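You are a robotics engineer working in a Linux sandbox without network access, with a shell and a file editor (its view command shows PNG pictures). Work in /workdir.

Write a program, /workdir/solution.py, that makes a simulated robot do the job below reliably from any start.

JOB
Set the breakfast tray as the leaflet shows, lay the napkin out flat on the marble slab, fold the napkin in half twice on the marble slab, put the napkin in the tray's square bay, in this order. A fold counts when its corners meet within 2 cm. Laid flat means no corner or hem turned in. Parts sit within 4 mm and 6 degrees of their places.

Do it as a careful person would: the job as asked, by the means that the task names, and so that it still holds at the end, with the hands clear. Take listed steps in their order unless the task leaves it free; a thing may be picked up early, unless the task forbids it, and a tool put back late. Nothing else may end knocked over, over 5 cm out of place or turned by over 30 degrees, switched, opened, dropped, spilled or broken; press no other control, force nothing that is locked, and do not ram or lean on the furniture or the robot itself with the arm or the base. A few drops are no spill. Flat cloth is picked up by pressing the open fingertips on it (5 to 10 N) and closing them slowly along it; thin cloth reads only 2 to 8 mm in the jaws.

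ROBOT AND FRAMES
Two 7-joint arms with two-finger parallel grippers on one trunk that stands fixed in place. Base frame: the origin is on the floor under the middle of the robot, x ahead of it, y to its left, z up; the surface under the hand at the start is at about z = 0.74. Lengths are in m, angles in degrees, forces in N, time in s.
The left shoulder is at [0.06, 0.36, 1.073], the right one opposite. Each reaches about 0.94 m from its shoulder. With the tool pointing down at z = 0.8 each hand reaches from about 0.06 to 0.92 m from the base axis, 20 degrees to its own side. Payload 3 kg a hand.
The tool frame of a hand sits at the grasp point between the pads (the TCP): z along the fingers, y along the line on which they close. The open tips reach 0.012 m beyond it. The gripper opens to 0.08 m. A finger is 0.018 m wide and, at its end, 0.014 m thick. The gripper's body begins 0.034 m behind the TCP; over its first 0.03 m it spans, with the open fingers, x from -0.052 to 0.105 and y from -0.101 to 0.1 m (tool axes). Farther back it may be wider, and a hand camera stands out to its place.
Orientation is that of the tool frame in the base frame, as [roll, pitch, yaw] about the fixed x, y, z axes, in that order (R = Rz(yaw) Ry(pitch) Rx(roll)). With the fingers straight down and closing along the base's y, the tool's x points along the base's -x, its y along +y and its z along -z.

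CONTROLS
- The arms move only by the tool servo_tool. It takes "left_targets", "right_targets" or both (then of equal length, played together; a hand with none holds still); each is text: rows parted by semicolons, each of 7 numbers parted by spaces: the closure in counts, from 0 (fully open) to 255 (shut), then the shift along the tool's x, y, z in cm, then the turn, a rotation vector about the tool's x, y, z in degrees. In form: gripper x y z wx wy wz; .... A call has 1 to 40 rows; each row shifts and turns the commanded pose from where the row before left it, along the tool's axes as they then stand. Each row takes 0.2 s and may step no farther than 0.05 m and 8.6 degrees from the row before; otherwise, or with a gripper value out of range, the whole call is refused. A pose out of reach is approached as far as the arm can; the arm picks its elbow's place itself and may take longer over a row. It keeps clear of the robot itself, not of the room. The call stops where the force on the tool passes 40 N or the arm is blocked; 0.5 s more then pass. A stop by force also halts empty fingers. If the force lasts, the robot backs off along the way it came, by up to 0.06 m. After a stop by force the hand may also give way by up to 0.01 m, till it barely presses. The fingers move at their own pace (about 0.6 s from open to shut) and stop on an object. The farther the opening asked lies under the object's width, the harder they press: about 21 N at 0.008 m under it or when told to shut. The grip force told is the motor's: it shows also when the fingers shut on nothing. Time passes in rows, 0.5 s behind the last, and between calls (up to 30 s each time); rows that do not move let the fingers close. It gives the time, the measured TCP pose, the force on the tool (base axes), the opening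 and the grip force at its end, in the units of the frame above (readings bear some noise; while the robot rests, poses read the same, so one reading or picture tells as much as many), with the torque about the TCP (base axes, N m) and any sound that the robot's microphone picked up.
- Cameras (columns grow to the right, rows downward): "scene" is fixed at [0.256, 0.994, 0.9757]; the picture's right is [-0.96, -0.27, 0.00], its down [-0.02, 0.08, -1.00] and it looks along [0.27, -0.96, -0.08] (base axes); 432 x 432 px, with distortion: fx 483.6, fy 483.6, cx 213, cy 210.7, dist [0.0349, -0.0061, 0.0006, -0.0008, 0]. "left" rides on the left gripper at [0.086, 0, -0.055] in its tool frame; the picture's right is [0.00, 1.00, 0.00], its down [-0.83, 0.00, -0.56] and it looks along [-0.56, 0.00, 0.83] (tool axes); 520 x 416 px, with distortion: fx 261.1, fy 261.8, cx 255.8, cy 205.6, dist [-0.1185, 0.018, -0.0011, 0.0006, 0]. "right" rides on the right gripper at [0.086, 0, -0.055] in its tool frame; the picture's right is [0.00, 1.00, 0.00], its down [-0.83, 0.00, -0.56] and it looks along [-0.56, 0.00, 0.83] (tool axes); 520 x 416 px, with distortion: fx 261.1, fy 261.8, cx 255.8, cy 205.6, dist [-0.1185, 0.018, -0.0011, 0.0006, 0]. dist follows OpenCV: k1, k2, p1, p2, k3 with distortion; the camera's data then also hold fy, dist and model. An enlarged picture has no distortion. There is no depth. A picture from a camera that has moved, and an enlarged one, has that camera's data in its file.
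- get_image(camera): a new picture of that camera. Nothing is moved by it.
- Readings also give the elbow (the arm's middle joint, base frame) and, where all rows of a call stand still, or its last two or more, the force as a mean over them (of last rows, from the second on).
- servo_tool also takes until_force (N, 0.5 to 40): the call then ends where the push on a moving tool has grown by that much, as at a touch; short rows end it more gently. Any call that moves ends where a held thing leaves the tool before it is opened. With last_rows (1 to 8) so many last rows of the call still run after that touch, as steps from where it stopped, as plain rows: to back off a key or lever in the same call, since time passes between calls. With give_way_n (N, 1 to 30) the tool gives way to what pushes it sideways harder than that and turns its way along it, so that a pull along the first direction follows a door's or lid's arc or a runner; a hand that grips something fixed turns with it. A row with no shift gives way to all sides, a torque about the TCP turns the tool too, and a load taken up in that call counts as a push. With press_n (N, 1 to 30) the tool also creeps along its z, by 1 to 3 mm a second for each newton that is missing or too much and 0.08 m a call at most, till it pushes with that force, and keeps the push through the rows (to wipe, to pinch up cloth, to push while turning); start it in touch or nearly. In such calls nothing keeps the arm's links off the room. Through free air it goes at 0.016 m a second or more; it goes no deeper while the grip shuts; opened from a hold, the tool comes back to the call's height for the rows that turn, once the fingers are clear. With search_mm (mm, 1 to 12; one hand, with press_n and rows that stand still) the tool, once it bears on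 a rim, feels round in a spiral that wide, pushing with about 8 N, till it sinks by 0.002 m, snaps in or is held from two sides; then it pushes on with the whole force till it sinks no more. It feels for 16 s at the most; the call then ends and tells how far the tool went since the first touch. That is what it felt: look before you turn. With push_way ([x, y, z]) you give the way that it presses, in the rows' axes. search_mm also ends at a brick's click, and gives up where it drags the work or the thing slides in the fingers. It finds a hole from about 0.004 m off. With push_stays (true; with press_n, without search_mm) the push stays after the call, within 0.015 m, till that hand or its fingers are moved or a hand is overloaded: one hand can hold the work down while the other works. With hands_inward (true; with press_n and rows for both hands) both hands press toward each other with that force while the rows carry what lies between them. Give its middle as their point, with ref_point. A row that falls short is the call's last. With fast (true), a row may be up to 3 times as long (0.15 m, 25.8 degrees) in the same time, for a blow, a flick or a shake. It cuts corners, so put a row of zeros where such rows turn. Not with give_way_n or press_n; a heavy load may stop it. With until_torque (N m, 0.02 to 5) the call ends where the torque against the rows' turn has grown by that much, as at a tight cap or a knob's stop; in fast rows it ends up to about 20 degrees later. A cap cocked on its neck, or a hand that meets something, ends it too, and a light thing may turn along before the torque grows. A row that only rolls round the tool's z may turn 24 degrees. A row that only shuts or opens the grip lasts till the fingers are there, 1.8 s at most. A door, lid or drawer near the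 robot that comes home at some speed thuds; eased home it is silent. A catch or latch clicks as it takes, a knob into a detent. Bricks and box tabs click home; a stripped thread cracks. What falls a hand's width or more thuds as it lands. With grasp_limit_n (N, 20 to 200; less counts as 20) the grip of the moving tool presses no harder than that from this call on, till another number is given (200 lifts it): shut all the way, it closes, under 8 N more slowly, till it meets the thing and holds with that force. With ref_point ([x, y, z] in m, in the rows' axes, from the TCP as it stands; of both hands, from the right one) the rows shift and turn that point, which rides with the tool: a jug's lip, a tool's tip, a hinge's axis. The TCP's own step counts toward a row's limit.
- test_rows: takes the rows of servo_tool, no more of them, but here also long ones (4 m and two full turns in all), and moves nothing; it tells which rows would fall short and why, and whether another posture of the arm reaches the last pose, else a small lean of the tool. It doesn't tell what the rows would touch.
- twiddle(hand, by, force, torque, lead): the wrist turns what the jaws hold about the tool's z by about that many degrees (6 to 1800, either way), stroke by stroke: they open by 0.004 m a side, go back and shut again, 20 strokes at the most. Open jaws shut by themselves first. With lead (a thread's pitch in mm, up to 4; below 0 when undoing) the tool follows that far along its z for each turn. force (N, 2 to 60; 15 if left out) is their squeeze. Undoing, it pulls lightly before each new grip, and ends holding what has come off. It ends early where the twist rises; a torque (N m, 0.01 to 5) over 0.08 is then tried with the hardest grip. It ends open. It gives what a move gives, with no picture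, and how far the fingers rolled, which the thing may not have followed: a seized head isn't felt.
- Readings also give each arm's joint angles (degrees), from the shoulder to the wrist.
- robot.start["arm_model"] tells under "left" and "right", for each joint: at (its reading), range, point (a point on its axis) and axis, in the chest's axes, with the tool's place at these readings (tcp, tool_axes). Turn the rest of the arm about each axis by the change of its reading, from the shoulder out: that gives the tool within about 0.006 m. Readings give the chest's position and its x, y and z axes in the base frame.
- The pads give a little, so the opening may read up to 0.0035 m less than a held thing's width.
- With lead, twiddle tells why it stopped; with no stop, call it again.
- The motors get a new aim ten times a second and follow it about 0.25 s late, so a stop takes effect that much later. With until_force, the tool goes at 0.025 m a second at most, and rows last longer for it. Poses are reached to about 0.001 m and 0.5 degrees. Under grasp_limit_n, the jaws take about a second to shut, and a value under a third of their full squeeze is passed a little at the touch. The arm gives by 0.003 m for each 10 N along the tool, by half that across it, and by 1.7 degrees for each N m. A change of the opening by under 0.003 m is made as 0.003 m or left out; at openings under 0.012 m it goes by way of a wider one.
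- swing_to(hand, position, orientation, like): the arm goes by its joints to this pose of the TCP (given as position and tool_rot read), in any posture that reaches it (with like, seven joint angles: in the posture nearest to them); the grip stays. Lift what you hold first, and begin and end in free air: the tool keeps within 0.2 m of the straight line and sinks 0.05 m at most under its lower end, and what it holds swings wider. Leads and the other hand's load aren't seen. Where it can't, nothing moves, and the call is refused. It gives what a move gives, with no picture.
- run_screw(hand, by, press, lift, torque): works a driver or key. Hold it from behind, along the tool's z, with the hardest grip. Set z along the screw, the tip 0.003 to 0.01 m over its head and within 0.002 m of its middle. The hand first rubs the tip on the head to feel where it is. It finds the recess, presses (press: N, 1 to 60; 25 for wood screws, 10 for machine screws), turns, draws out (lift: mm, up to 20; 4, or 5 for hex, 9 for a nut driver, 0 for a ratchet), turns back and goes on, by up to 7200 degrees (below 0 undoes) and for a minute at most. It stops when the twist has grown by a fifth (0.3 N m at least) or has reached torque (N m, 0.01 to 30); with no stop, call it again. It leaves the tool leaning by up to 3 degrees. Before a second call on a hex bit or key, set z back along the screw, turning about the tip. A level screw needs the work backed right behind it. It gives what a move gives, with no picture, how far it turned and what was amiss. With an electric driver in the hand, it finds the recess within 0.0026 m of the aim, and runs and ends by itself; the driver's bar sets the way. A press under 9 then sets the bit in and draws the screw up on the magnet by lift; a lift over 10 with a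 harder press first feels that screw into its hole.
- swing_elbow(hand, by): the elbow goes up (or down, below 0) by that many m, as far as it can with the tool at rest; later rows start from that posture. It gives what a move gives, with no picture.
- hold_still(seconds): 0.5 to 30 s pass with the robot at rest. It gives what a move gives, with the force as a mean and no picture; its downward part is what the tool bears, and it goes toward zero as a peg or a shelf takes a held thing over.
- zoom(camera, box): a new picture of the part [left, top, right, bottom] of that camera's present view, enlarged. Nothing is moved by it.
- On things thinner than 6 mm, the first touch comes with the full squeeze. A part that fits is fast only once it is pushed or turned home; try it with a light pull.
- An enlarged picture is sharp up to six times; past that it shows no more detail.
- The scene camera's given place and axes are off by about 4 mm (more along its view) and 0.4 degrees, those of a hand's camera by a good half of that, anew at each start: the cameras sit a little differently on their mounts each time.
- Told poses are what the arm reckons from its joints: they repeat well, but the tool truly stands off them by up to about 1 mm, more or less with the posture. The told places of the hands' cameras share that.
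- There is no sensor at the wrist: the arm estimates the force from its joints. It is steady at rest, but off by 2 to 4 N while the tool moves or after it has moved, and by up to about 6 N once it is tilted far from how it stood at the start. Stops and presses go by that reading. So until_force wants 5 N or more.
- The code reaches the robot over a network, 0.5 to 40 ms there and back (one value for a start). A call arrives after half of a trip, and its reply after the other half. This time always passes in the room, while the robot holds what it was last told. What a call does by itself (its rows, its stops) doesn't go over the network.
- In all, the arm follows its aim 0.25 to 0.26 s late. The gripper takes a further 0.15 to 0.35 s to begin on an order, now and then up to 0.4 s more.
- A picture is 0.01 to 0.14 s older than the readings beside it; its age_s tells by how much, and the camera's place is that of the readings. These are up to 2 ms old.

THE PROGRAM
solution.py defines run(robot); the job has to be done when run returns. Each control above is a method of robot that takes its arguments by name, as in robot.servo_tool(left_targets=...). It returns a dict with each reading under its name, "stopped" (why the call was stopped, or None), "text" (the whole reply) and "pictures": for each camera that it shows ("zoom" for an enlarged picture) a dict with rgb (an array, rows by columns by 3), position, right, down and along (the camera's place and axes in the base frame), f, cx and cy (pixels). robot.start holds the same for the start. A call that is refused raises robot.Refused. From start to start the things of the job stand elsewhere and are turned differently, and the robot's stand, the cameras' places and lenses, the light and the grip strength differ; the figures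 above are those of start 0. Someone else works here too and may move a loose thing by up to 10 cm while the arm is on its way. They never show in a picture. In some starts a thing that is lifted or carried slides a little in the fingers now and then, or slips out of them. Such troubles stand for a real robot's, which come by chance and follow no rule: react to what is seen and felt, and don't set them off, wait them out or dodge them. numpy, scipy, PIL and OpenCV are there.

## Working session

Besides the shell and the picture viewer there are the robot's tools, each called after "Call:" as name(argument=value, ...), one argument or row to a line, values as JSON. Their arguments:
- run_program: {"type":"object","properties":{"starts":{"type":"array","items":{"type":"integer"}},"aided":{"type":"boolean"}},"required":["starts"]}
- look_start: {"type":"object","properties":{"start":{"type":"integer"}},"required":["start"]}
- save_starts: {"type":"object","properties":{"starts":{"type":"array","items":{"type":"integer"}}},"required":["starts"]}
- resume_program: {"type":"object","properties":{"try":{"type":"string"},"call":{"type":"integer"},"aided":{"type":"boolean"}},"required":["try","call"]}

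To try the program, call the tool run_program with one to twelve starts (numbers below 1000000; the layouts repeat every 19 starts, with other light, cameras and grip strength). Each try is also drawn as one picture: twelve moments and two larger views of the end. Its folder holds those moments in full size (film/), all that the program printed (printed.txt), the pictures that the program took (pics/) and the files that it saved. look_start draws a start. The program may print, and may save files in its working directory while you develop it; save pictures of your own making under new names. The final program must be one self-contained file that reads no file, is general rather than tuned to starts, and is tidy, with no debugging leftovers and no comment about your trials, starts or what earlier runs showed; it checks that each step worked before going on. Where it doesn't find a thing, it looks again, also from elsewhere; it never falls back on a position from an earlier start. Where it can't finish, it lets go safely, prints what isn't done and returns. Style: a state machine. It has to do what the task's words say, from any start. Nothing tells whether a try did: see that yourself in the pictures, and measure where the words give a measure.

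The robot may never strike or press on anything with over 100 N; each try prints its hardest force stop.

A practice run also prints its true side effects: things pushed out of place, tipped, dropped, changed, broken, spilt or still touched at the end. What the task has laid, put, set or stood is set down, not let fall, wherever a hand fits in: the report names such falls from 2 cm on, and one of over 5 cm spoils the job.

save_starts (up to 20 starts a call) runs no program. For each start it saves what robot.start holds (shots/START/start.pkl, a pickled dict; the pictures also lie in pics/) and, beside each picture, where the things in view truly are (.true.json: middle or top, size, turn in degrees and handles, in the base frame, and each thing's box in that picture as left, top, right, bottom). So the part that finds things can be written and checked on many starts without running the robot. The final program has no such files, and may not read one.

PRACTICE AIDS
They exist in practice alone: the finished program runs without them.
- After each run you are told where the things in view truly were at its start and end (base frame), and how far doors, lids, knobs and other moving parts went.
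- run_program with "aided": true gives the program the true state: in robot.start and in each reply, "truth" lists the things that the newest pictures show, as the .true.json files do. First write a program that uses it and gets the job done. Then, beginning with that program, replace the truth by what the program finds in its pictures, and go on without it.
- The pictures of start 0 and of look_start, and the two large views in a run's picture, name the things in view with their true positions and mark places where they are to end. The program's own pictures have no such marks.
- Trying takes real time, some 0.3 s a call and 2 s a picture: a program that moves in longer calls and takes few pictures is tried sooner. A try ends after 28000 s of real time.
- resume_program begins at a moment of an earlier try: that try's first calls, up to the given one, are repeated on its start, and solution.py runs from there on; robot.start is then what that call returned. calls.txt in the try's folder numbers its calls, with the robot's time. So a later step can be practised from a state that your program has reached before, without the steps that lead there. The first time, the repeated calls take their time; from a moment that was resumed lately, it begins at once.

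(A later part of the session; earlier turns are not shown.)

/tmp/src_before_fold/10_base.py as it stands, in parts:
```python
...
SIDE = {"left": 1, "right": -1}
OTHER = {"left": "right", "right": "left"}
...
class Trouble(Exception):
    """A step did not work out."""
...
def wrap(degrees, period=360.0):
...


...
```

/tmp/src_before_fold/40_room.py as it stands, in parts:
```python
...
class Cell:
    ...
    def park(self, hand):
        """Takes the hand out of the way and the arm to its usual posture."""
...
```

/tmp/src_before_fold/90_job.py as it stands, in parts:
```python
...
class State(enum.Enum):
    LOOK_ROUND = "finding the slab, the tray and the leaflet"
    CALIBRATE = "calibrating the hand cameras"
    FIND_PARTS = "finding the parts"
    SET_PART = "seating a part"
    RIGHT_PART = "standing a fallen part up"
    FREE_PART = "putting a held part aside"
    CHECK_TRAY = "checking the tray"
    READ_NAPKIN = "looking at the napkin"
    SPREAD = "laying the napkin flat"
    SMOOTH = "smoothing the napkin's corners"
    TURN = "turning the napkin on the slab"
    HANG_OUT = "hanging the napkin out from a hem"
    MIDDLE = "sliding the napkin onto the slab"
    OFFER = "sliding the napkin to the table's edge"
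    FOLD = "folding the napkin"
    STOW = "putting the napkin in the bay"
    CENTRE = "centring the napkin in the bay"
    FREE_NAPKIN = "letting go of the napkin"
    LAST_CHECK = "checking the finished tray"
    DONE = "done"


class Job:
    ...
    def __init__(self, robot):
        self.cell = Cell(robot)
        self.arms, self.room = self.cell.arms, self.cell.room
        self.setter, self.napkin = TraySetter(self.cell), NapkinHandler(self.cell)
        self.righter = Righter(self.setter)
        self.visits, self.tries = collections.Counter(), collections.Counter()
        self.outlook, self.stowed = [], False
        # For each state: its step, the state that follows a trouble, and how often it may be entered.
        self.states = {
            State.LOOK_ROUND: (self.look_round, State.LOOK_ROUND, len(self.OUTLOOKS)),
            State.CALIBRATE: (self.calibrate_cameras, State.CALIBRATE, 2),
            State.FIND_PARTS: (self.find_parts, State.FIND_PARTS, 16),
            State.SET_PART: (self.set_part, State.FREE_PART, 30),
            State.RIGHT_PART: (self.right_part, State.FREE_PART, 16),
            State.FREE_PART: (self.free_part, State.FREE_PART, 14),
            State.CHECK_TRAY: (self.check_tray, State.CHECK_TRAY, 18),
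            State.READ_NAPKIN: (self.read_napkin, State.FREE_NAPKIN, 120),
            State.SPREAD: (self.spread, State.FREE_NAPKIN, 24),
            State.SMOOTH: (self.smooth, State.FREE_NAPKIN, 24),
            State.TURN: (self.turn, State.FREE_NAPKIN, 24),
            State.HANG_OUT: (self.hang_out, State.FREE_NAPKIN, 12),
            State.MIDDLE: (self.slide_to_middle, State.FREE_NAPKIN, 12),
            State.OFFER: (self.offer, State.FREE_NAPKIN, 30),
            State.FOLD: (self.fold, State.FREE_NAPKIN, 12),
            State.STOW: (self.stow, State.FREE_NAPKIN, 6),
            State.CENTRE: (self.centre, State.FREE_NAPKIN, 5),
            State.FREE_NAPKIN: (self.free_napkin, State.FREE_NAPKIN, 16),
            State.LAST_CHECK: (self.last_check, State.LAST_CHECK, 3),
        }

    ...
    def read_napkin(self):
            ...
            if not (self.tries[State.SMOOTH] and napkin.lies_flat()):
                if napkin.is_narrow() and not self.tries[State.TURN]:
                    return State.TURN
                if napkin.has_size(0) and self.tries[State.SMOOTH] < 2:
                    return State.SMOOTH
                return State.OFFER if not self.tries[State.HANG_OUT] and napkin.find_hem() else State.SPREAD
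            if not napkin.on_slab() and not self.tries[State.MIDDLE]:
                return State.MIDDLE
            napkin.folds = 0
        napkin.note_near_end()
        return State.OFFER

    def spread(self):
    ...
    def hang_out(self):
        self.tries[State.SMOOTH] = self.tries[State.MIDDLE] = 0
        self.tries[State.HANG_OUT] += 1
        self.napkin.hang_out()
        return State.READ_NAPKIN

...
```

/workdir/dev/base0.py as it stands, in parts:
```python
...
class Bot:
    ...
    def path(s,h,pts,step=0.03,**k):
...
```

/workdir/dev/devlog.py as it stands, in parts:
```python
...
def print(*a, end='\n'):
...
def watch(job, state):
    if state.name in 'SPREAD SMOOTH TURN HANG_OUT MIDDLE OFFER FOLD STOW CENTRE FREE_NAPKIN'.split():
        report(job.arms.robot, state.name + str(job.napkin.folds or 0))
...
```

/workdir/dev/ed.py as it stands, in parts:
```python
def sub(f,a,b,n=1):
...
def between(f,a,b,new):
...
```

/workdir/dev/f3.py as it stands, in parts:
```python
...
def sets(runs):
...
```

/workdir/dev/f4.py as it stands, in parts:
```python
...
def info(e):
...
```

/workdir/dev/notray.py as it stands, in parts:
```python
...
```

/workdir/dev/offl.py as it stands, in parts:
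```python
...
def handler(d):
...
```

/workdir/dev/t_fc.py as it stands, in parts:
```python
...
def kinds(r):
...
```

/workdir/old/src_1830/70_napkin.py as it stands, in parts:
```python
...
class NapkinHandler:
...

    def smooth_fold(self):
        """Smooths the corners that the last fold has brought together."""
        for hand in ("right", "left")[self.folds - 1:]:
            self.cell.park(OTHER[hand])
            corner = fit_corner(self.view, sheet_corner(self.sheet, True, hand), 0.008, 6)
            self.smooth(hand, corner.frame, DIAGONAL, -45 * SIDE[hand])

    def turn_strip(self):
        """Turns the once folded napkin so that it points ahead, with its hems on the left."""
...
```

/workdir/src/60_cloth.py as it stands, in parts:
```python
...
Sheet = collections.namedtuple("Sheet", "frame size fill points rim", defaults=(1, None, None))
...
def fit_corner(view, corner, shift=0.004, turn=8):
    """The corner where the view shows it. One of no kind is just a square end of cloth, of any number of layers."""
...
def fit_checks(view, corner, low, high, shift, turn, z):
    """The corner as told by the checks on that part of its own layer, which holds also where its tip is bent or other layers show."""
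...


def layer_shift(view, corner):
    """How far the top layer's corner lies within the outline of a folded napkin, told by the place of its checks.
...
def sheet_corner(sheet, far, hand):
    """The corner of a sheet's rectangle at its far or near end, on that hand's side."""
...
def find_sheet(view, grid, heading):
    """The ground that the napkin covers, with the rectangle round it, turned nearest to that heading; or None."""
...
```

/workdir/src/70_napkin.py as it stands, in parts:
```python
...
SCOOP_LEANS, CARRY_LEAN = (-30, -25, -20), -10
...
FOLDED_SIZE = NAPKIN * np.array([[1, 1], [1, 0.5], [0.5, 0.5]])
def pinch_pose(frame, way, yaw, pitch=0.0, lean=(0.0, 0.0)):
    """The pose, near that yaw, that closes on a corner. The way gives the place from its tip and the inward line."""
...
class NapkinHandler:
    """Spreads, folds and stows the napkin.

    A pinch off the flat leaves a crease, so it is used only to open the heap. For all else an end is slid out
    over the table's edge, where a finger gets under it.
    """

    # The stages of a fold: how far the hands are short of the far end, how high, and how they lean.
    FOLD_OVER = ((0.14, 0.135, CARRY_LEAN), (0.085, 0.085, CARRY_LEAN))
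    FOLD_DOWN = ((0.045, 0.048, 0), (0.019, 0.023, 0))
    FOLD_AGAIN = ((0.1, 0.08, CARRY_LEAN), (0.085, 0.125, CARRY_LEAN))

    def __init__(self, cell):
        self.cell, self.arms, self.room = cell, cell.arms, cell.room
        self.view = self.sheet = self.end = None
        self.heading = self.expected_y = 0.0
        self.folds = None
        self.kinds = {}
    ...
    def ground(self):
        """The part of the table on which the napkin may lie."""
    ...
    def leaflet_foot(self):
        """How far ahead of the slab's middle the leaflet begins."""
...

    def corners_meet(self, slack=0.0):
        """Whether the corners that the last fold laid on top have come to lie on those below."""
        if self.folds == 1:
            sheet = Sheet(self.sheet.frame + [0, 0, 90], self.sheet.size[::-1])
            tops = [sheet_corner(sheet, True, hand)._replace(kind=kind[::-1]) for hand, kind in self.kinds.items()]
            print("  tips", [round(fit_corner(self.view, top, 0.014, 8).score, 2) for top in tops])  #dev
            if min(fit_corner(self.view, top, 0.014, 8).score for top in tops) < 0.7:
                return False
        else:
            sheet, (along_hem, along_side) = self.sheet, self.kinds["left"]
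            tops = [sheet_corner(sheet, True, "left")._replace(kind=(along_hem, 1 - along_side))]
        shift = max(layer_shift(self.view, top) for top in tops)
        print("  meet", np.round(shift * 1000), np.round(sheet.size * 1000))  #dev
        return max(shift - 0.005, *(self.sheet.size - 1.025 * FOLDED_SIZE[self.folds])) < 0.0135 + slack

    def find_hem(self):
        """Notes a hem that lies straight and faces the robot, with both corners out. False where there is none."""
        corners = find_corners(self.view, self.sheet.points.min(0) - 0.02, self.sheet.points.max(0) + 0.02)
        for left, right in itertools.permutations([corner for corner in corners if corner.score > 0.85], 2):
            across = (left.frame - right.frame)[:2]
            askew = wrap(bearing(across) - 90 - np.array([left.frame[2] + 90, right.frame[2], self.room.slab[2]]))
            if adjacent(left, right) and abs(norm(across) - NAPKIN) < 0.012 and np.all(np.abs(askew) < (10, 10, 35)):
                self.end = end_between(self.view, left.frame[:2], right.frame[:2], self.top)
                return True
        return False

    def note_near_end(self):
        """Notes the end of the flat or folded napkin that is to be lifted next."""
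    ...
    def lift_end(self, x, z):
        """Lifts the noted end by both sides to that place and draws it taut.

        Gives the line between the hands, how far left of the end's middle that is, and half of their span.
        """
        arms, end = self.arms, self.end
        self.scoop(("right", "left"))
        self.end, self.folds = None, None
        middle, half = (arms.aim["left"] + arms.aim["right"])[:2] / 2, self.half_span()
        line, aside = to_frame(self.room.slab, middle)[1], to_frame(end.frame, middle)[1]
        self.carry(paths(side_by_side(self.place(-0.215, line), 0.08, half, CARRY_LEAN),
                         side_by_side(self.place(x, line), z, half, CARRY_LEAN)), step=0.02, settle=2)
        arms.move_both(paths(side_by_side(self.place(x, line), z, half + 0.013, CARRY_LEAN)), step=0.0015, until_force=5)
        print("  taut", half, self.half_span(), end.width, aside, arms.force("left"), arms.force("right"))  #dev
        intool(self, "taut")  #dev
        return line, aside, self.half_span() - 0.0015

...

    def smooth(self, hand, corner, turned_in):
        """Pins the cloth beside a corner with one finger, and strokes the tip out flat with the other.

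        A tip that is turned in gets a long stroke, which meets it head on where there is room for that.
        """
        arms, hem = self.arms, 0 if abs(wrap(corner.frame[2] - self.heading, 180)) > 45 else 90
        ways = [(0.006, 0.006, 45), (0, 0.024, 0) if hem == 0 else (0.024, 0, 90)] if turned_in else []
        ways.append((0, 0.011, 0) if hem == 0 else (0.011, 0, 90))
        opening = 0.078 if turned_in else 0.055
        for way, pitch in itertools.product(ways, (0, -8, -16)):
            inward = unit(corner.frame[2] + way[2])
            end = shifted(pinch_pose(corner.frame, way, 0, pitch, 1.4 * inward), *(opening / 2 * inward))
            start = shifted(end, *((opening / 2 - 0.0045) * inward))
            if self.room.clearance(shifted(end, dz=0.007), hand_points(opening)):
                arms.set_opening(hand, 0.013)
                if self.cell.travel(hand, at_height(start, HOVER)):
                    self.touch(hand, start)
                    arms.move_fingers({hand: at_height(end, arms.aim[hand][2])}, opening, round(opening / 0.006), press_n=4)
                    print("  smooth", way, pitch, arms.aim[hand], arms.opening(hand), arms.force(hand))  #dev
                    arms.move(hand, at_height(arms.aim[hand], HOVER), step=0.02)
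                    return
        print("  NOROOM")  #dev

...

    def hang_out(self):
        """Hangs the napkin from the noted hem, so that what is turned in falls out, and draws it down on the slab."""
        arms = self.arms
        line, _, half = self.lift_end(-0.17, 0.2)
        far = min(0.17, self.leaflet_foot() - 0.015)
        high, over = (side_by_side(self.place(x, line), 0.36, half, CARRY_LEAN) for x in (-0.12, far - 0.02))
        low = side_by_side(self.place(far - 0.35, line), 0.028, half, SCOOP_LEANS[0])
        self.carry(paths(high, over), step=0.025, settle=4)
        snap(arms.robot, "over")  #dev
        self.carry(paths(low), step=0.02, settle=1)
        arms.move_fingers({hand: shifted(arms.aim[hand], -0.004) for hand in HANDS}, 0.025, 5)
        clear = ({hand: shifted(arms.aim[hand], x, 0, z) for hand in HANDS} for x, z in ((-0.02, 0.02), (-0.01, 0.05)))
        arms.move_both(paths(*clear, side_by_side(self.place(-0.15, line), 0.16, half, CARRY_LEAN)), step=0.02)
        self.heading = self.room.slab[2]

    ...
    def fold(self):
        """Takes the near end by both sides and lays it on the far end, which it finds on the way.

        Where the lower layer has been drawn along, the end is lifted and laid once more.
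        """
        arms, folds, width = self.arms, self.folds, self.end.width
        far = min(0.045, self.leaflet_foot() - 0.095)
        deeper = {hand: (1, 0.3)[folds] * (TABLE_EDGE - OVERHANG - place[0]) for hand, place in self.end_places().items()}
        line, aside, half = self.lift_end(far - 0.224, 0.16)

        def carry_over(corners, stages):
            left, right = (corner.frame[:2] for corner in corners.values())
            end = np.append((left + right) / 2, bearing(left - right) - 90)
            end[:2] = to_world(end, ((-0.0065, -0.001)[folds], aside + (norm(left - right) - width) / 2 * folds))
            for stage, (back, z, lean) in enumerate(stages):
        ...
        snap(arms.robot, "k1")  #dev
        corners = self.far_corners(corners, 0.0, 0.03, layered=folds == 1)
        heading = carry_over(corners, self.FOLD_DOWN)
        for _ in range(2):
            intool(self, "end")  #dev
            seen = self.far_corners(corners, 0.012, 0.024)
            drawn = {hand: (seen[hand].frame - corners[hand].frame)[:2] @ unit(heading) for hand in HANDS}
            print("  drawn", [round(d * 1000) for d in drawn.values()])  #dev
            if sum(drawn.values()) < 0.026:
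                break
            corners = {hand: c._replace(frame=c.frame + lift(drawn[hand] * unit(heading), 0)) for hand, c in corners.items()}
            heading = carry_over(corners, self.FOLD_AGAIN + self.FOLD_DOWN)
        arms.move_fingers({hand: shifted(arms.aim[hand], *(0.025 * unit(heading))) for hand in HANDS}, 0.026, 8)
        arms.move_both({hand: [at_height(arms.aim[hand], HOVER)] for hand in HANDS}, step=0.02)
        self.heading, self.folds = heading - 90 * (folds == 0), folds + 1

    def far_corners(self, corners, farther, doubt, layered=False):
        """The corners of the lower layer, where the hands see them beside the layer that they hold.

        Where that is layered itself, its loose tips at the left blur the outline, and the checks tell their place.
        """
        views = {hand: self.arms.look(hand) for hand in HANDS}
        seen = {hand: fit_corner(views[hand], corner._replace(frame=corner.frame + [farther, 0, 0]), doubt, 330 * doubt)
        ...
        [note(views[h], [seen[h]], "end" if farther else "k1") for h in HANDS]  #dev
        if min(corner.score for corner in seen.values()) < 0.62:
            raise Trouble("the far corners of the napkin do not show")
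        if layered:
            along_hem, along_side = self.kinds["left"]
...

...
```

```bash
cd /workdir/dev; python3 f8.py 057 058 059 > /tmp/f8.txt; awk 'NR==1 || $15>=10 || /^mean|^sd|^ /' /tmp/f8.txt; python3 f3.py 057 058 059
```

```text
          idx over depO droop  lat   ux   uz   uy   sx   sz   tx   tz    w  out   lx   ly   lz   bz  gap
058 208r    3   15   -3   10    9  -11   27   -8   -8    4   -8    4   22   13   20   -9    2    1    8
059 303r    2   21    2   -1   13   -1   30   -4   -6   -5   -6   -4   19   13   42  -10    4    6   14
059 311r    2   19    3   -6   13    4   33  -13   -5  -13   -4  -13   19   12   39   -3    5    9   16
058 201l    3   15    1    6   12   -4   30   -2   -3   -5   -3   -5   22   10   26    5    7    5    8
057 203l    3   14    2   -4   11   -3   24    1   -1    3   -1    4   21    6   20    3    6    9   14
059 309l    3   -1    1  -10    3   -3   11    4    1    6    2    6   22    8   14   -3   11    1   20
057 203r    1   16    1  -11   16   10   31    4    3  -13    3  -13   19    9   33   -1    4    2   14
057 195l    1   24    1   -9   14   14   29    4    4  -12    3  -12   18    8   30    3    5    2   10
059 300r    1   19   -2   -6   14    9   30    5    5  -10    5  -10   19    7   27    5    3    1    4
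057 205l    1   19    1   -6   15   11   31    7    5  -12    6  -12   16   13   29    8    1    1    6
057 192l    0   18    2   -4   13   11   25    6    5   -9    5   -9   18    8   29    6   13    4   10
057 190l    3   14   -4    3    5   -2   14    6    6    5    6    5   16    5   22    1    9    5    5
058 195l    0   21    1   -6   13    8   29    6    6   -8    5   -7   18    9   26    5    8    8    6
058 196r    1   14    4  -13   14    4   31    6    7  -12    7  -12   18    7   29    9   10    9    1
057 207r    1   18    2  -13   18    8   36    7    7  -15    7  -15   20   13   34   -5    4    1   11
059 310r    1   17    1   -8   15    7   29    9    7  -10    7  -11   19    9   31    3    7    6    6
058 203r    1   22    2   -1   16    6   32    8    8  -12    7  -11   19    9   32   -1    2    3    9
059 311l    3   18   -1   -9   15   14   24    8    8   -9    7   -8   19   12   27    6   12    1   12
059 303l    1   14    1  -12   13    9   25    9    8   -9    8   -9   19   13   29   -4   12    1   19
057 203r    0   12   -3    3   13    6   20   11    8   -2    8   -2   19    6   24    2   18    3   17
058 201r    0   16    1   -2   14    3   31    7    8   -8    8   -8   20   10   31    2   12    1   14
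058 190r    1   22    0   -6   17    5   34    6    9  -11    8  -11   19    5   30    9    7    4   11
057 205r    2   13    1  -14   16    5   31   12    9  -14    9  -14   20   13   30    2   11    1   19
057 207l    2    8    1  -12   15    5   22   12   10   -8   13   -2  102   13   24    9   23    1   25
057 208l    0   16   -2    1   13    3   27    9   10   -4   10   -4   18    6   30    4    7    8    8
058 205r    1   16    1   -9   17    6   31    9   10  -10   10  -11   20    9   29    8    2    1    2
058 207l    0   19    4   -5   15    8   29   10   11  -10   10  -10   18    8   28   11    8    2    7
059 305l    0   12   -1   -2   14    1   23   11   11   -4   10   -4   18    5   29    5   11    3   10
057 198r    1   13   -2   -6   17    4   25   13   11   -7   11   -7   19    7   26    8   14    9   11
059 302l    3   18   -1    4   14    5   25    9   11   -3   10   -3   19    8   28    3   10    1   10
059 306r    1   16   -1   -8   18    7   27   14   11   -9   11   -8   20    9   27    8    5    3    2
058 205l    0   17    2   -8   17    2   33    8   11   -9   10   -9   20    9   26   11   12    1   16
057 190r    2   16    1  -13   15    7   26   13   11   -8   11   -8   16    5   29   11   10    8    5
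058 191l    0   10   -2   -2   15    1   22   11   11   -3   12   -2   18    4   26   10    2    1    2
059 302r    0   22    0   -1   11   10   23   10   12   -3   11   -3   18    8   28   10    9    5    8
059 309r    2   12    3  -14   17    4   26   14   12  -11   12  -11   18    8   31    8    4    1    4
059 304r    1   17   -1   -5   15    3   27   11   12   -7   12   -7   19    6   32    6    4    2    6
057 201r    1   16   -1    0   17    5   27   12   12   -6   12   -7   18    6   32   10    5    4   12
058 203l    2   13   -1   -9   14    4   22   13   12   -3   12   -2   17    9   25    9   12    5   10
059 301r    1   12    2  -10   17    4   28   12   12  -10   12   -9   18    6   29    8   11   10    1
057 202l    0   20    3   -7   17   11   26   13   12   -7   12   -7   16    6   31    7    7    7    1
059 306l    0   18    3    0   14    8   24   13   13   -6   12   -5   17    9   28    9    1    1    3
059 310l    0   18    3   -8   17   10   27   11   13   -8   12   -8   19    9   30   14    7    7    6
057 203l    2    6    1  -14   14    3    7   15   13   13   12   12   23    9    6   11   13    5   25
057 196r    1   12    0   -7   16    3   26   12   13   -7   12   -6   16    5   28   12   10    8    2
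057 206l    0   13    0   -4   14    4   25   11   13   -2   13   -2   17    5   28   11    9    1   11
059 308r    1   11   -1   -5   18    4   23   15   13   -6   13   -6   18    6   29   15    6   10   11
058 208l    2   22   -0   -1   12    2   28   15   14   -6   15   -6   20   13   29    7    1    1    4
058 200r    1   16    0   -8   18    9   26   14   14   -9   14   -8   18    5   33   14    9    7    5
057 202r    1   18   -0   -8   17   10   27   13   14   -8   14   -8   16    6   32   18    2    1    5
057 206r    1   15    1   -9   20    6   28   13   14   -9   14   -9   17    5   31   15    2    1    5
058 191r    1   13    1   -8   18    5   26   14   14   -8   14   -8   18    4   30   15    8    7    1
057 195r    2   20   -1   -7   18   14   23   15   14   -8   14   -8   18    8   27   13   12    8    9
058 194r    1   11   -4   -4   18    3   23   14   14   -5   14   -5   18    7   27   13    8   10   14
057 196l    0   12    0   -4   16    4   23   13   15   -3   15   -3   16    5   26   13    8    6    3
057 192r    3   13   -1   -5   18    6   23   16   15   -4   15   -3   18    8   27    8    4    4    3
058 196l    0   13    2   -6   18    6   25   14   15   -4   15   -4   16    7   28   13    8    5    6
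058 194l    0    6    0  -12   18    4   26   13   15   -7   15   -7   18    7   27    8   15    1   15
059 301l    0   11    2   -4   17    4   20   16   15    1   16    1   16    6   26   13    9    2    9
059 308l    0    4   -1  -12   17   -6   22   15   16   -0   16   -0   18    6   28    9   14    2   13
058 207r    1   18    1   -7   20    9   26   17   16   -8   16   -8   18    8   33   12    1    1    5
058 200l    0   17    1   -4   20    7   26   16   16   -4   17   -3   18    5   32   12   10    7    7
059 305r    1   13    1   -8   19    7   24   17   16   -7   16   -7   18    5   28   16    9    7   12
057 198l    0   15   -1   -1   18    6   21   16   16   -3   17   -2   17    7   28   15   10    8   12
058 195r    1   15    1  -14   19   12   22   17   17   -5   17   -5   18    9   27   13   15    1   14
059 304l    2   14   -1   -9   16    3   13   19   17   -2   17   -2   19    6   24   13   16    1   18
057 208r    1   15   -3   -3   19    8   22   17   17   -4   17   -4   18    6   25   18    9    7   11
058 190l    2   21   -1   -5   16    9   21   17   18   -3   18   -2   16    5   28   10   14    1   19
059 300l    0   19    1   -5   22   13   24   18   18   -6   18   -5   19    7   26   17   10    2   11
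057 201l    2   16   -1   -3   20   12   17   19   19   -2   18   -2   18    6   30   10    8    2   13
mean        1   15    0   -6   15    6   25   10   10   -6   10   -6   20    8   28    8    8    4   10
sd        1.0  4.4  1.7  4.9  3.2  4.7  5.1  5.9  5.7  4.9  5.7  4.9 10.0  2.5  4.7  6.1  4.5  3.0  5.6
      sx  -39  -14  -14  -26   67   39  -34   96  100    7  100    6   -9  -52   -4   81   25   -2  -11
      sz   23  -49  -39   34  -39  -49  -82   11    7  100    7   99   -3  -25  -71    5   24    3   28
      lx  -25   53   25   -0   37   29   69  -14   -4  -71   -5  -72  -16    7  100  -12  -35    6  -31
      ly  -35   -9   -5  -21   62   35  -26   76   81    5   81    6   -5  -58  -12  100   14   20  -23
      lz   -4  -42  -13  -25   -2    1  -44   27   25   24   26   28   39   -9  -35   14  100    8   59
     gap   21  -31  -10  -16  -15  -11  -34   -7  -11   28   -9   30   39   28  -31  -23   59  -20  100
057_start190 f1  5  5 ->  4  5 | 3D  8 2D  8 | centroid  5 inner  6 | bay  8  7  z [2. 2. 5. 5.] [1. 1. 4. 5.]
057_start198 f1 11 12 ->  9 15 | 3D 15 2D 15 | centroid 15 inner 18 | bay 16 16  z [1. 2. 3. 3.] [1. 2. 3. 3.]
057_start202 f1  5  1 ->  5  3 | 3D  5 2D  5 | centroid  5 inner  8 | bay  6  6  z [1. 2. 2. 3.] [1. 2. 2. 3.]
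057_start205 f1 19  6 -> 18 12 | 3D 20 2D 18 | centroid 18 inner 22 | bay 36 35  z [1. 4. 7. 9.] [1. 7. 5. 6.]
057_start206 f1  5 11 ->  5  7 | 3D 11 2D  9 | centroid  8 inner  8 | bay 10  8  z [1. 1. 6. 8.] [1. 1. 6. 8.]
057_start207 f1 11 25 -> 11 28 | 3D 28 2D 26 | centroid 28 inner 36 | bay 27 26  z [ 1.  1.  1. 10.] [1. 1. 1. 9.]
057_start208 f1 11  8 ->  7 17 | 3D 24 2D 24 | centroid 17 inner 17 | bay 24 24  z [2. 4. 1. 3.] [-5. -3. -6. -4.]
058_start190 f1 11 19 ->  9 15 | 3D 17 2D 14 | centroid 15 inner 16 | bay 16 13  z [ 1.  1.  1. 10.] [ 1.  1.  1. 10.]
058_start191 f1  1  2 ->  2  5 | 3D  8 2D  8 | centroid  6 inner  6 | bay  6  6  z [4. 5. 8. 9.] [4. 4. 6. 8.]
058_start194 f1 14 15 ->  8 11 | 3D 21 2D 20 | centroid 11 inner 12 | bay 17 16  z [2. 2. 1. 9.] [1. 2. 2. 8.]
058_start195 f1 14  6 -> 11  9 | 3D 18 2D 16 | centroid 11 inner 11 | bay 17 16  z [ 1. 12.  5.  6.] [ 1. 10.  3.  4.]
058_start196 f1  1  6 ->  2  6 | 3D  8 2D  8 | centroid  6 inner  6 | bay  9  9  z [6. 6. 7. 7.] [4. 5. 6. 5.]
058_start200 f1  5  7 ->  6  8 | 3D 13 2D 13 | centroid  8 inner  9 | bay 13 13  z [3. 4. 4. 5.] [2. 3. 3. 4.]
058_start203 f1  9 10 ->  9 25 | 3D 25 2D 17 | centroid 25 inner 26 | bay 23 14  z [ 1.  1.  1. 19.] [ 1.  1.  1. 19.]
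058_start205 f1  2 16 ->  1 13 | 3D 13 2D 12 | centroid 13 inner 13 | bay 16 15  z [1. 2. 3. 8.] [1. 2. 3. 8.]
058_start207 f1  5  7 ->  4  5 | 3D 13 2D 10 | centroid  8 inner 11 | bay 11  8  z [1. 2. 4. 9.] [1. 2. 4. 9.]
059_start300 f1  4 11 ->  4 13 | 3D 13 2D 11 | centroid 13 inner 13 | bay 18 17  z [1. 2. 2. 8.] [1. 2. 2. 8.]
059_start301 f1  1  9 ->  4 10 | 3D 10 2D 10 | centroid 10 inner 11 | bay 17 17  z [4. 4. 6. 9.] [3. 4. 6. 8.]
059_start302 f1  8 10 ->  9  7 | 3D 23 2D 22 | centroid  9 inner 14 | bay 14 11  z [1. 5. 1. 8.] [ 1.  6.  4. 11.]
059_start303 f1 14 19 -> 16 16 | 3D 32 2D 25 | centroid 23 inner 29 | bay 26 18  z [ 1.  2. 11. 21.] [ 1.  2. 10. 21.]
059_start304 f1  6 18 ->  5 24 | 3D 24 2D 21 | centroid 24 inner 24 | bay 23 19  z [ 1.  1.  3. 14.] [ 1.  1.  2. 14.]
059_start305 f1 12 10 ->  7  6 | 3D 17 2D 16 | centroid  7 inner 13 | bay 14 13  z [ 6.  7.  7. 12.] [ 5.  6.  6. 11.]
059_start306 f1  2  3 ->  2  8 | 3D  9 2D  8 | centroid  8 inner  8 | bay 17 17  z [1. 2. 4. 6.] [2. 2. 4. 5.]
059_start308 f1 11 13 ->  6 13 | 3D 19 2D 18 | centroid 13 inner 13 | bay 21 20  z [ 5.  4.  3. 11.] [ 4.  4.  3. 11.]
059_start309 f1  4 20 ->  3 18 | 3D 18 2D 17 | centroid 18 inner 22 | bay 19 18  z [ 1.  1.  3. 13.] [1. 1. 3. 7.]
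059_start310 f1  6  6 ->  6  9 | 3D 11 2D 11 | centroid  9 inner 12 | bay 15 15  z [4. 4. 5. 6.] [4. 4. 5. 4.]
059_start311 f1 16 12 -> 17 12 | 3D 22 2D 22 | centroid 17 inner 21 | bay 21 21  z [ 6.  2.  5. 11.] [4. 3. 4. 9.]
[ 8.1 10.7  7.1 11.9 16.5 15.  13.  15.  17.1 15.5] [0.   0.04 0.   0.11 0.33 0.22 0.15 0.26 0.3  0.19] 27
```

```bash
cd /workdir; cat src/40_room.py; grep -n "def leaflet_edges" -A14 src/25_outlines.py; grep -n "LEAFLET" src/25_outlines.py | head
```

```text
# ---------------------------------------------------------------- the room and the way through it

def box_skin(x, y, z, gap=0.011):
    ticks = [np.linspace(*side, int(abs(side[1] - side[0]) / gap) + 2) for side in (x, y, z)]
    points = np.stack(np.meshgrid(*ticks, indexing="ij"), -1)
    inner = np.zeros(points.shape[:3], bool)
    inner[1:-1, 1:-1, 1:-1] = True
    return points[~inner]


PALM = np.concatenate([box_skin((-0.027, 0.027), (-0.102, 0.102), (-0.065, -0.034), 0.008),
                       box_skin((-0.033, 0.033), (-0.102, 0.102), (-0.11, -0.065)),
                       box_skin((-0.053, -0.027), (-0.018, 0.018), (-0.085, -0.046), 0.008),
                       box_skin((0.075, 0.112), (-0.015, 0.015), (-0.09, -0.05), 0.008),
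                       box_skin((0.03, 0.075), (-0.006, 0.006), (-0.1, -0.068)),
                       box_skin((-0.055, 0.055), (-0.095, 0.095), (-0.16, -0.11), 0.02),
                       box_skin((-0.06, 0.06), (-0.06, 0.06), (-0.28, -0.16), 0.02)])


def hand_points(opening):
    """The skin of a hand in its tool frame."""
    finger = np.concatenate([box_skin((-0.009, 0.009), (0, 0.015), (-0.01, TIP), 0.008),
                             box_skin((-0.011, 0.011), (0, 0.022), (-0.023, -0.01), 0.008),
                             box_skin((-0.012, 0.012), (0, 0.028), (-0.034, -0.023), 0.008)]) + [0, opening / 2, 0]
    return np.concatenate([PALM, finger, finger * [1, -1, 1]])


def arm_strain(hand, p):
    """Zero where the arm is at ease in this pose; it grows as the arm is stretched or folded, to 1 at its limit."""
    stretch = norm(p[:3] - 0.21 * axes(p)[:, 2] - lift(SHOULDER[hand], 1.073))
    folded = norm(p[:2] - 0.3 * axes(p)[:2, 2] - SHOULDER[hand])
    return max((stretch - 0.72) / 0.08, (0.38 - folded) / 0.13, 0.0)


class Room:
    """Where the things stand, and the heights that a hand has to stay above."""

    CELL = 0.0025
    LOW, HIGH = np.array([0.1, -0.9]), np.array([1.15, 0.9])
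    MARGINS = (0.003, 0.006, 0.01, 0.015, 0.022)
    WALL = 0.393

    def __init__(self):
        self.slab = self.tray = self.leaflet = None
        self.parts = {}
        self.napkin, self.napkin_height = np.zeros((0, 2)), 0.055
        self.busy_hand = np.zeros((0, 3))
        self.grid = make_grid(self.LOW, self.HIGH, self.CELL)
        self.relief = {}

    def on_slab(self, x=0.0, y=0.0):
        return to_world(self.slab, [x, y])

    def cells(self, points):
        index = np.round((points[..., :2] - self.LOW) / self.CELL).astype(int)
        return tuple(np.clip(index[..., i], 0, self.grid.shape[i] - 1) for i in (0, 1))

    def under_leaflet(self, points, margin=0.0):
        x, y = np.moveaxis(to_frame(self.leaflet, points[..., :2]), -1, 0)
        return (x > -margin) & (x < LEAFLET_DEPTH + margin) & (np.abs(y) < LEAFLET_WIDTH / 2 + margin)

    def chart(self, without=()):
        """Draws the heights anew, leaving out the named things."""
        top = np.full(self.grid.shape[:2], TABLE, np.float32)

        def raise_to(where, z):
            np.maximum(top, np.where(where, z, 0), out=top)

        x, y = np.moveaxis(to_frame(self.slab, self.grid), -1, 0)
        beside = (y > 0.475) | (y < -0.49)
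        raise_to(beside & (x > -0.2), TABLE + 0.075)
        raise_to(beside & (x > 0.1), np.minimum(TABLE + (x - 0.1) * 1.88, 1.01))
        x, y = np.moveaxis(to_frame(self.leaflet, self.grid), -1, 0)
        raise_to(self.under_leaflet(self.grid), TABLE + np.minimum(x / LEAFLET_RISE[0], LEAFLET_FACE) * LEAFLET_RISE[2])
        x, y = np.abs(np.moveaxis(to_frame(self.tray, self.grid), -1, 0))
        on_tray = (x < TRAY[0] / 2) & (y < TRAY[1] / 2)
        in_bay = np.abs(to_frame(self.tray, self.grid) - BAY).max(-1) < BAY_SIDE / 2
        raise_to(on_tray, np.where(in_bay, TRAY_FLOOR, DECK))
        raise_to(on_tray & (x > TRAY[0] / 2 - 0.01) & (y < 0.042), 0.773)
        if "napkin" not in without:
            cloth = np.zeros(top.shape, np.uint8)
            cloth[self.cells(self.napkin)] = 1
            raise_to(cv2.dilate(cloth, np.ones((3, 3))) > 0, TABLE + self.napkin_height)
        hand = np.zeros_like(top)
        np.maximum.at(hand, self.cells(self.busy_hand), self.busy_hand[:, 2])
        raise_to(True, cv2.morphologyEx(hand, cv2.MORPH_CLOSE, np.ones((9, 9))))
        for name, (foot, axis) in self.parts.items():
            if name not in without:
                shape = SHAPES[name]
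                along = np.linspace(0, shape.height, 12)
                for h, r in zip(along, shape.radius_at(along)):
                    centre = foot + axis * h
                    patch = tuple(slice(max(i - 13, 0), i + 14) for i in self.cells(centre))
                    disc = norm(self.grid[patch] - centre[:2]) < r + 0.001
                    top[patch] = np.maximum(top[patch], disc * (centre[2] + r * norm(axis[:2])))
        for margin in self.MARGINS:
            size = 2 * round(margin / self.CELL) + 1
            self.relief[margin] = cv2.dilate(top, cv2.getStructuringElement(cv2.MORPH_ELLIPSE, (size, size)))

    def headroom(self, p, skin, margin):
        """How far a hand's skin at this pose is above whatever lies within that margin of it."""
        points = p[:3] + skin @ axes(p).T
        return np.min(points[:, 2] - self.relief[margin][self.cells(points)])

    def off_wall(self, p, skin):
        return self.slab[0] + self.WALL - p[0] - np.max(skin @ axes(p)[0])

    def clearance(self, p, skin):
        """The widest of the margins that the hand keeps at this pose."""
        return next((m for m in self.MARGINS[::-1]
                     if self.off_wall(p, skin) > m and self.headroom(p, skin, m) > min(m, 0.004)), 0.0)

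    def routes(self, start, goal, skin, floor):
        """Ways from one pose to another that skim over everything, the lowest and shortest first."""
        middle = (start + goal) / 2
        vias = [[]] + [[np.append(self.on_slab(x, y), middle[2:])] for x in (-0.17, -0.08, 0.0, 0.08)
                       for y in to_frame(self.slab, middle[:2])[1] + np.array([-0.1, 0.0, 0.1])]
        vias += [[np.append(middle[:2], start[2:])], [np.append(middle[:2], goal[2:])]]
        found = []
        for via in vias:
            track = [start]
            for a, b in zip([start, *via], [*via, goal]):
                n = int(max(norm((b - a)[:2]) / 0.023, norm((b - a)[3:]) / 7)) + 1
                track += list(np.linspace(a, b, n + 1)[1:])
            track = np.array(track)
            gaps = [self.off_wall(p, skin) for p in track]
            if min(gaps) < min(0.015, gaps[0], gaps[-1]) - 0.001:
                continue
            need = np.array([p[2] - self.headroom(p, skin, 0.022) + 0.011 for p in track])
            need = ndimage.maximum_filter1d(np.maximum(need, floor) + np.clip(need - floor, 0, 0.007), 3)
            run = np.append(0, np.cumsum(norm(np.diff(track[:, :2], axis=0)) + 1e-4))
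            need[[0, -1]] = np.maximum(need[[0, -1]], [start[2], goal[2]])
            track[:, 2] = np.max(need - 0.8 * np.abs(run - run[:, None]), 1)
            if floor > TABLE + 0.11:
                track[:, 2] = np.maximum(track[:, 2], np.linspace(start[2], goal[2], len(track)))
            cost = np.sum(track[:, 2] - floor + 0.012)
            found.append((cost, [track[0], *track, track[-1], goal] if track[0, 2] > start[2] + 0.004 else [*track[1:], goal]))
        return [path for _, path in sorted(found, key=lambda item: item[0])]


class Cell:
    """The arms in the room: moves that keep clear of things, and looks at them."""

    CRUISE = TABLE + 0.13

    def __init__(self, robot):
        self.arms, self.room = Arms(robot), Room()

    @staticmethod
    def parking(hand):
        return pose((0.42, 0.56 * SIDE[hand]), 1.07, 0)

    def travel(self, hand, goal, skin=None, floor=CRUISE, first_try=True):
        """Takes a hand to the goal over everything charted. False where the arm has no way there."""
        arms = self.arms
        if not wrist_allows(hand, goal):
            return False
        if skin is None:
            skin = hand_points(max(arms.opening(hand), OPEN * (1 - arms.closure[hand] / 255)))
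        for path in self.room.routes(arms.aim[hand], goal, skin, floor)[:4]:
            stride, highest = max(3, len(path) // 10), np.argmax([p[2] for p in path])
            if arms.reaches({hand: path[highest % stride:-1:stride] + [goal]}):
                stopped = arms.move(hand, *path, step=0.03, settle=2)
                if stopped and not (stopped == FELL_SHORT and first_try):
                    raise Trouble(f"the {hand} hand was stopped on its way ({stopped})")
                arms.raise_elbow(hand)
                return not stopped or self.travel(hand, goal, skin, floor, first_try=False)
        return False

    def park(self, hand):
        """Takes the hand out of the way and the arm to its usual posture."""
        arms, goal = self.arms, self.parking(hand)
        if norm((arms.aim[hand] - goal)[:3]) > 0.02:
            self.room.chart()
            if not self.travel(hand, goal):
                x, y, z, yaw = arms.aim[hand][:4]
                arms.move(hand, at_height(arms.aim[hand], max(z, TABLE + 0.1)), pose((max(x, 0.4), y), 1.05, yaw))
                arms.swing(hand, goal)
            elif arms.twist(hand) > 30:
                arms.swing(hand, goal)

    @contextlib.contextmanager
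    def keeping_off(self, hand):
        """Charts that hand for as long as the other one works beside it."""
        p = self.arms.aim[hand]
        self.room.busy_hand = p[:3] + hand_points(0) @ axes(p).T
        self.room.chart()
        try:
            yield
        finally:
            self.room.busy_hand = np.zeros((0, 3))
            self.room.chart()

    def view(self, hand, target, distance, yaw, slant):
        """A picture of the target from about that direction, or None where the arm cannot get there."""
        self.park(OTHER[hand])
        self.arms.set_opening(hand, OPEN)
        for nearer, flatter, turn in ((1, 0, 0), (1, 12, 0), (0.85, 20, 0), (0.85, 12, 25), (0.85, 12, -25)):
            p = viewpoint(target, distance * nearer, yaw + turn, slant + flatter)
            if self.room.clearance(p, hand_points(OPEN)) > 0.02 and self.travel(hand, p):
                return self.arms.look(hand)
        return None

    def views(self, hand, *spots):
        """Pictures of slab places, each given as x, y, distance, yaw and slant."""
        views = [self.view(hand, self.room.on_slab(x, y), *way) for x, y, *way in spots]
        return [view for view in views if view]
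51:def leaflet_edges():
52-    """The card's sides and the two brown trays that are printed on it, from the middle of its foot."""
53-    half = LEAFLET_WIDTH / 2
54-    edges = np.concatenate([
55-        line_edges([(0.01, -half), (0.2, -half)], np.negative(DARKER), 0.012),
56-        line_edges([(0.2, half), (0.01, half)], np.negative(DARKER), 0.012),
57-        line_edges(rectangle((0.0685, -0.125), (0.104, 0.064)), BROWNER, 0.012, closed=True),
58-        line_edges([(0.125, 0.0375), (0.0375, 0.0905), (0.016, 0.0095), (0.1065, -0.039)], BROWNER, 0.012)])
59-    edges[:, :2] = edges[:, :2, :1] * LEAFLET_RISE + edges[:, :2] * [0, 1, 0]
60-    return on_level(edges, TABLE)
61-
62-
63-def outline_score(views, edges, frames, reach):
64-    """How well the edges, at each of these planar frames, agree with the views, and whether enough of them show."""
65-    forward, left = (lift(unit(frames[:, 2] + turn), 0) for turn in (0, 90))
10:LEAFLET_WIDTH, LEAFLET_DEPTH, LEAFLET_FACE = 0.42, 0.193, 0.3
11:LEAFLET_RISE = np.array([0.4695, 0.0, 0.883])
53:    half = LEAFLET_WIDTH / 2
59:    edges[:, :2] = edges[:, :2, :1] * LEAFLET_RISE + edges[:, :2] * [0, 1, 0]
```

```bash
cd /workdir; python3 - <<'E'
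import sys; sys.path.insert(0,'dev')
from ed import *
f='70_napkin.py'
sub(f,'FOLD_DOWN = ((0.045, 0.048, 0), (0.019, 0.023, 0))','FOLD_DOWN = ((0.043, 0.05, 10), (0.015, 0.025, 20))')
sub(f,'far = min(0.045, self.leaflet_foot() - 0.095)','far = min(0.045, self.leaflet_foot() - 0.122)')
sub(f,'half + 0.013, CARRY_LEAN','half + 0.02, CARRY_LEAN')
between(f,'    def corners_meet(','    def find_hem(','''    def top_corners(self):
        """About where the last fold has laid the corners of the top layer, by the hand that is nearer to each."""
        if self.folds == 1:
            sheet = Sheet(self.sheet.frame + [0, 0, 90], self.sheet.size[::-1])
            return {hand: sheet_corner(sheet, True, hand)._replace(kind=kind[::-1]) for hand, kind in self.kinds.items()}
        along_hem, along_side = self.kinds["left"]
        return {"left": sheet_corner(self.sheet, True, "left")._replace(kind=(along_hem, 1 - along_side))}

    def corners_meet(self, slack=0.0):
        """Whether the corners that the last fold laid on top have come to lie on those below."""
        tops = self.top_corners().values()
        print("  tips", [round(fit_corner(self.view, top, 0.014, 8).score, 2) for top in tops])  #dev
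        if self.folds == 1 and min(fit_corner(self.view, top, 0.014, 8).score for top in tops) < 0.7:
            return False
        shift = max(layer_shift(self.view, top) for top in tops)
        print("  meet", np.round(shift * 1000), np.round(self.sheet.size * 1000))  #dev
        return max(shift - 0.005, *(self.sheet.size - 1.025 * FOLDED_SIZE[self.folds])) < 0.0135 + slack

''')
sub(f,'def smooth(self, hand, corner, turned_in):','def smooth(self, hand, corner, turned_in=False, yaw=0):')
sub(f,'wrap(corner.frame[2] - self.heading, 180)','wrap(corner.frame[2] - yaw, 180)')
sub(f,'pinch_pose(corner.frame, way, 0, pitch, 1.4 * inward)','pinch_pose(corner.frame, way, yaw, pitch, 1.4 * inward)')
sub(f,'''    def hang_out(self):''','''    def smooth_fold(self):
        """Strokes down the tips of the top layer, which the fingers leave bent up."""
        for hand, guess in self.top_corners().items():
            corner = fit_checks(self.view, guess, (0.012, 0.012), (0.11, 0.11), 0.016, 6, self.top)
            self.cell.park(OTHER[hand])
            self.smooth(hand, corner, yaw=-90 * SIDE[hand])

    def hang_out(self):''')
sub(f,'''        if min(corner.score for corner in seen.values()) < 0.62:
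            raise Trouble("the far corners of the napkin do not show")
''','''        if min(corner.score for corner in seen.values()) < 0.62 and not farther:
            raise Trouble("the far corners of the napkin do not show")
''')
sub(f,"            if sum(drawn.values()) < 0.026:","            if sum(drawn.values()) < 0.026 or min(corner.score for corner in seen.values()) < 0.62:")
j='90_job.py'
sub(j,'''    STOW = "putting''','''    STROKE = "smoothing the folded napkin"
    STOW = "putting''')
sub(j,'''            State.STOW: (self.stow,''','''            State.STROKE: (self.stroke, State.FREE_NAPKIN, 12),
            State.STOW: (self.stow,''')
sub(j,'''            napkin.folds = 0
        napkin.note_near_end()''','''            napkin.folds = 0
        elif not self.tries[State.STROKE]:
            return State.STROKE
        napkin.note_near_end()''')
sub(j,'''        self.tries[State.MIDDLE] = 0
        self.napkin.fold()
        return State.READ_NAPKIN
''','''        self.tries[State.MIDDLE] = self.tries[State.STROKE] = 0
        self.napkin.fold()
        return State.READ_NAPKIN

    def stroke(self):
        self.tries[State.STROKE] += 1
        self.napkin.smooth_fold()
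        return State.READ_NAPKIN
''')
E
sed -i 's/FOLD STOW CENTRE/FOLD STROKE STOW CENTRE/' dev/devlog.py; python3 dev/build.py dev/notray.py; python3 dev/lint.py; cat dev/offl.py; cat dev/h.py | head -60
```

```text
2765 lines
undefined {'VARIANTS'}
unused {'__init__', '_N', 'turned'}
attrs set()
import sys; sys.path.insert(0,'/workdir/dev')
from clib import *
import re, types
def handler(d):
    d=d if d.startswith('/') else '/workdir/runs/'+d
    L=open(d+'/log.txt').read().split('\n')
    l=[l for l in L if l.startswith('slab')][-1]
    a=[np.array([float(x) for x in s.split()]) for s in re.findall(r'\[(.*?)\]',l)]
    room=Room(); room.slab,room.tray,room.leaflet=a; room.chart()
    return NapkinHandler(types.SimpleNamespace(arms=None,room=room)),L
def load(n,d,v):
    n.view=V(d,v if '_' in v else v+'_survey'); n.sheet=find_sheet(n.view,n.ground(),0)
BASES = [{'name': '015_start5', 'slab': [0.6447, -0.062, 0.0], 'tray': [0.6367, -0.4055, 0.0], 'leaflet': [0.8147, -0.0407, -0.0096], 'left': [[0.0004, 0.0001, -0.0032, 0.002, 0.0022, 0.0043, -0.0004, -0.0004, 0.0], [0.1075, 0.095]], 'right': [[0.001, 0.0009, -0.0024, 0.0001, 0.0019, -0.0075, -0.0011, -0.0008, -0.0003], [0.0904, 0.1111]], 'cam': [-1.0323, -2.5075, 2.0927]}, {'name': '015_start6', 'slab': [0.6393, -0.0107, 0.3005], 'tray': [0.634, -0.3578, 0.6011], 'leaflet': [0.8322, 0.049, -0.0697], 'left': [[0.0002, -0.0018, -0.0056, -0.0007, -0.001, 0.003, -0.0002, 0.0006, 0.0002], [0.0896, 0.1131]], 'right': [[-0.002, 0.0021, 0.0028, -0.0064, 0.0036, 0.0028, -0.0002, 0.0012, -0.0002], [0.1704, 0.1563]], 'cam': [0.1967, 0.7942, 2.0574]}, {'name': '016_start14', 'slab': [0.5451, -0.0648, 0.0], 'tray': [0.5363, -0.408, 0.0], 'leaflet': [0.7175, 0.0196, 5.0152], 'left': [[0.0004, -0.0003, -0.0035, 0.0012, 0.0034, 0.0122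, 0.0, 0.0007, 0.0002], [0.1252, 0.1542]], 'right': [[0.0015, 0.0002, -0.0014, 0.0001, 0.0036, -0.0068, 0.0, 0.0013, -0.0003], [0.1298, 0.1588]], 'cam': [0.1689, 0.9631, 1.2353]}, {'name': '015_start4', 'slab': [0.5468, 0.0888, 0.3005], 'tray': [0.5413, -0.2584, 0.3005], 'leaflet': [0.6927, 0.0952, -1.4449], 'left': [[0.001, 0.0003, -0.002, 0.0023, 0.0022, -0.0084, -0.0003, -0.0004, -0.0001], [0.1063, 0.1405]], 'right': [[0.0004, -0.0018, 0.0012, 0.0001, -0.0019, -0.001, -0.0007, -0.0004, -0.0003], [0.1014, 0.1329]], 'cam': [-0.0067, 1.087, 1.5154]}, {'name': '015_start12', 'slab': [0.6412, -0.0604, 0.3005], 'tray': [0.6334, -0.4024, 0.0], 'leaflet': [0.8163, -0.0551, -4.5944], 'left': [[0.0021, 0.0007, -0.0009, 0.0023, 0.0018, 0.0025, 0.0004, -0.0005, 0.0001], [0.1192, 0.1276]], 'right': [[0.001, 0.0017, -0.0029, -0.0043, 0.0027, -0.0033, 0.0006, -0.0012, -0.0001], [0.1388, 0.1407]], 'cam': [0.0118, 0.71, 2.2512]}, {'name': '015_start13', 'slab': [0.5451, -0.0577, 0.0], 'tray': [0.538, -0.404, 0.3005], 'leaflet': [0.7167, -0.0489, 0.0], 'left': [[0.0008, -0.0016, 0.0031, -0.0012, -0.0003, -0.0011, -0.0003, -0.0003, -0.0], [0.1196, 0.1339]], 'right': [[-0.001, -0.0002, 0.0023, 0.002, -0.001, -0.005, -0.0011, -0.0004, -0.0002], [0.1362, 0.119]], 'cam': [-1.0906, -2.4385, 2.2146]}]
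def harness(robot):
    if 'left_position' not in robot.start or 'left_joint angles' not in robot.start:
        robot.start = robot.hold_still(seconds=0.5)
    cell = Cell(robot); a, r = cell.arms, cell.room
    for h in HANDS:
        if a.reading[h + '_gripper_force'] > 5: a.closure[h] = 255
    _SC['p'] = p = robot.get_image(camera='scene')['pictures']['scene']
    e = min(BASES, key=lambda e: norm(np.subtract(e['cam'], p['position'])))
    r.slab, r.tray, r.leaflet = (np.array(e[k]) for k in ('slab', 'tray', 'leaflet')); _SC['S'] = r.slab
    for h in HANDS: a.correction[h], a.white[h] = map(np.array, e[h])
    for n, (x, y, _) in WELLS.items(): r.parts[n] = (lift(to_world(r.tray, [x, y]), TRAY_FLOOR), UP)
    r.chart(); print('BASE', e['name'], r.slab, r.leaflet)
    return cell, NapkinHandler(cell)
```

```bash
cd /workdir; python3 - <<'E'
import sys; sys.path.insert(0,'dev')
from ed import *
sub('90_job.py','''        self.tries[State.MIDDLE] = self.tries[State.STROKE] = 0
        self.napkin.fold()
''','''        self.napkin.fold()
        self.tries[State.MIDDLE] = self.tries[State.STROKE] = 0
''')
E
python3 dev/build.py dev/notray.py; cat > dev/t_off.py <<'E'
from offl import *
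from f4 import *
for e in list(sets(['059']))[:4]:
    n,_=handler(e['d']); info(e); L=e['L']
    k=[i for i,l in enumerate(L[:e['k']]) if l.startswith('NAP FOLD1')][-1]
    fl=[l for l in L[:e['k1']] if l.startswith('  flat')][-1].split()
    ks=re.findall(r'(\d)(\d) -?\d\.\d\d \[',' '.join(fl))
    n.kinds={'left':tuple(map(int,ks[0])),'right':tuple(map(int,ks[1]))}
    for k,folds,h,T in ((k,1,-90,e['F1']),(e['k'],2,0,e['F'])):
        n.view=V(e['d'],[x.split()[0] for x in L[k:] if re.match(r'  v\d+ *$',x)][0]+'_survey'); n.sheet=find_sheet(n.view,n.ground(),h); n.folds=folds
        print(n.corners_meet(),[(hd,np.round(c.frame,3),round(c.score,2)) for hd,g in n.top_corners().items() for c in [fit_checks(n.view,g,(.012,.012),(.11,.11),.016,6,n.top)]],T[:,:2].round(3).tolist())
        if folds==1:
            n.sheet=find_sheet(n.view,n.ground(),h); n.note_near_end(); print(n.end.frame,n.end.width)
E
cd dev; python3 t_off.py
```

```text
2765 lines
True [('left', array([   0.59 ,    0.218, -180.48 ]), np.float64(0.86)), ('right', array([ 0.59 , -0.101, 91.159]), np.float64(0.9))] [[0.587, -0.102], [0.59, -0.102], [0.593, 0.219], [0.596, 0.212]]
Traceback (most recent call last):
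  File "/workdir/dev/t_off.py", line 13, in <module>
    n.sheet=find_sheet(n.view,n.ground(),h); n.note_near_end(); print(n.end.frame,n.end.width)
                                             ~~~~~~~~~~~~~~~^^
  File "/tmp/_all.py", line 1888, in note_near_end
    note(self.view, corners, "end")  #dev
    ^^^^
NameError: name 'note' is not defined. Did you mean: 'None'?
```

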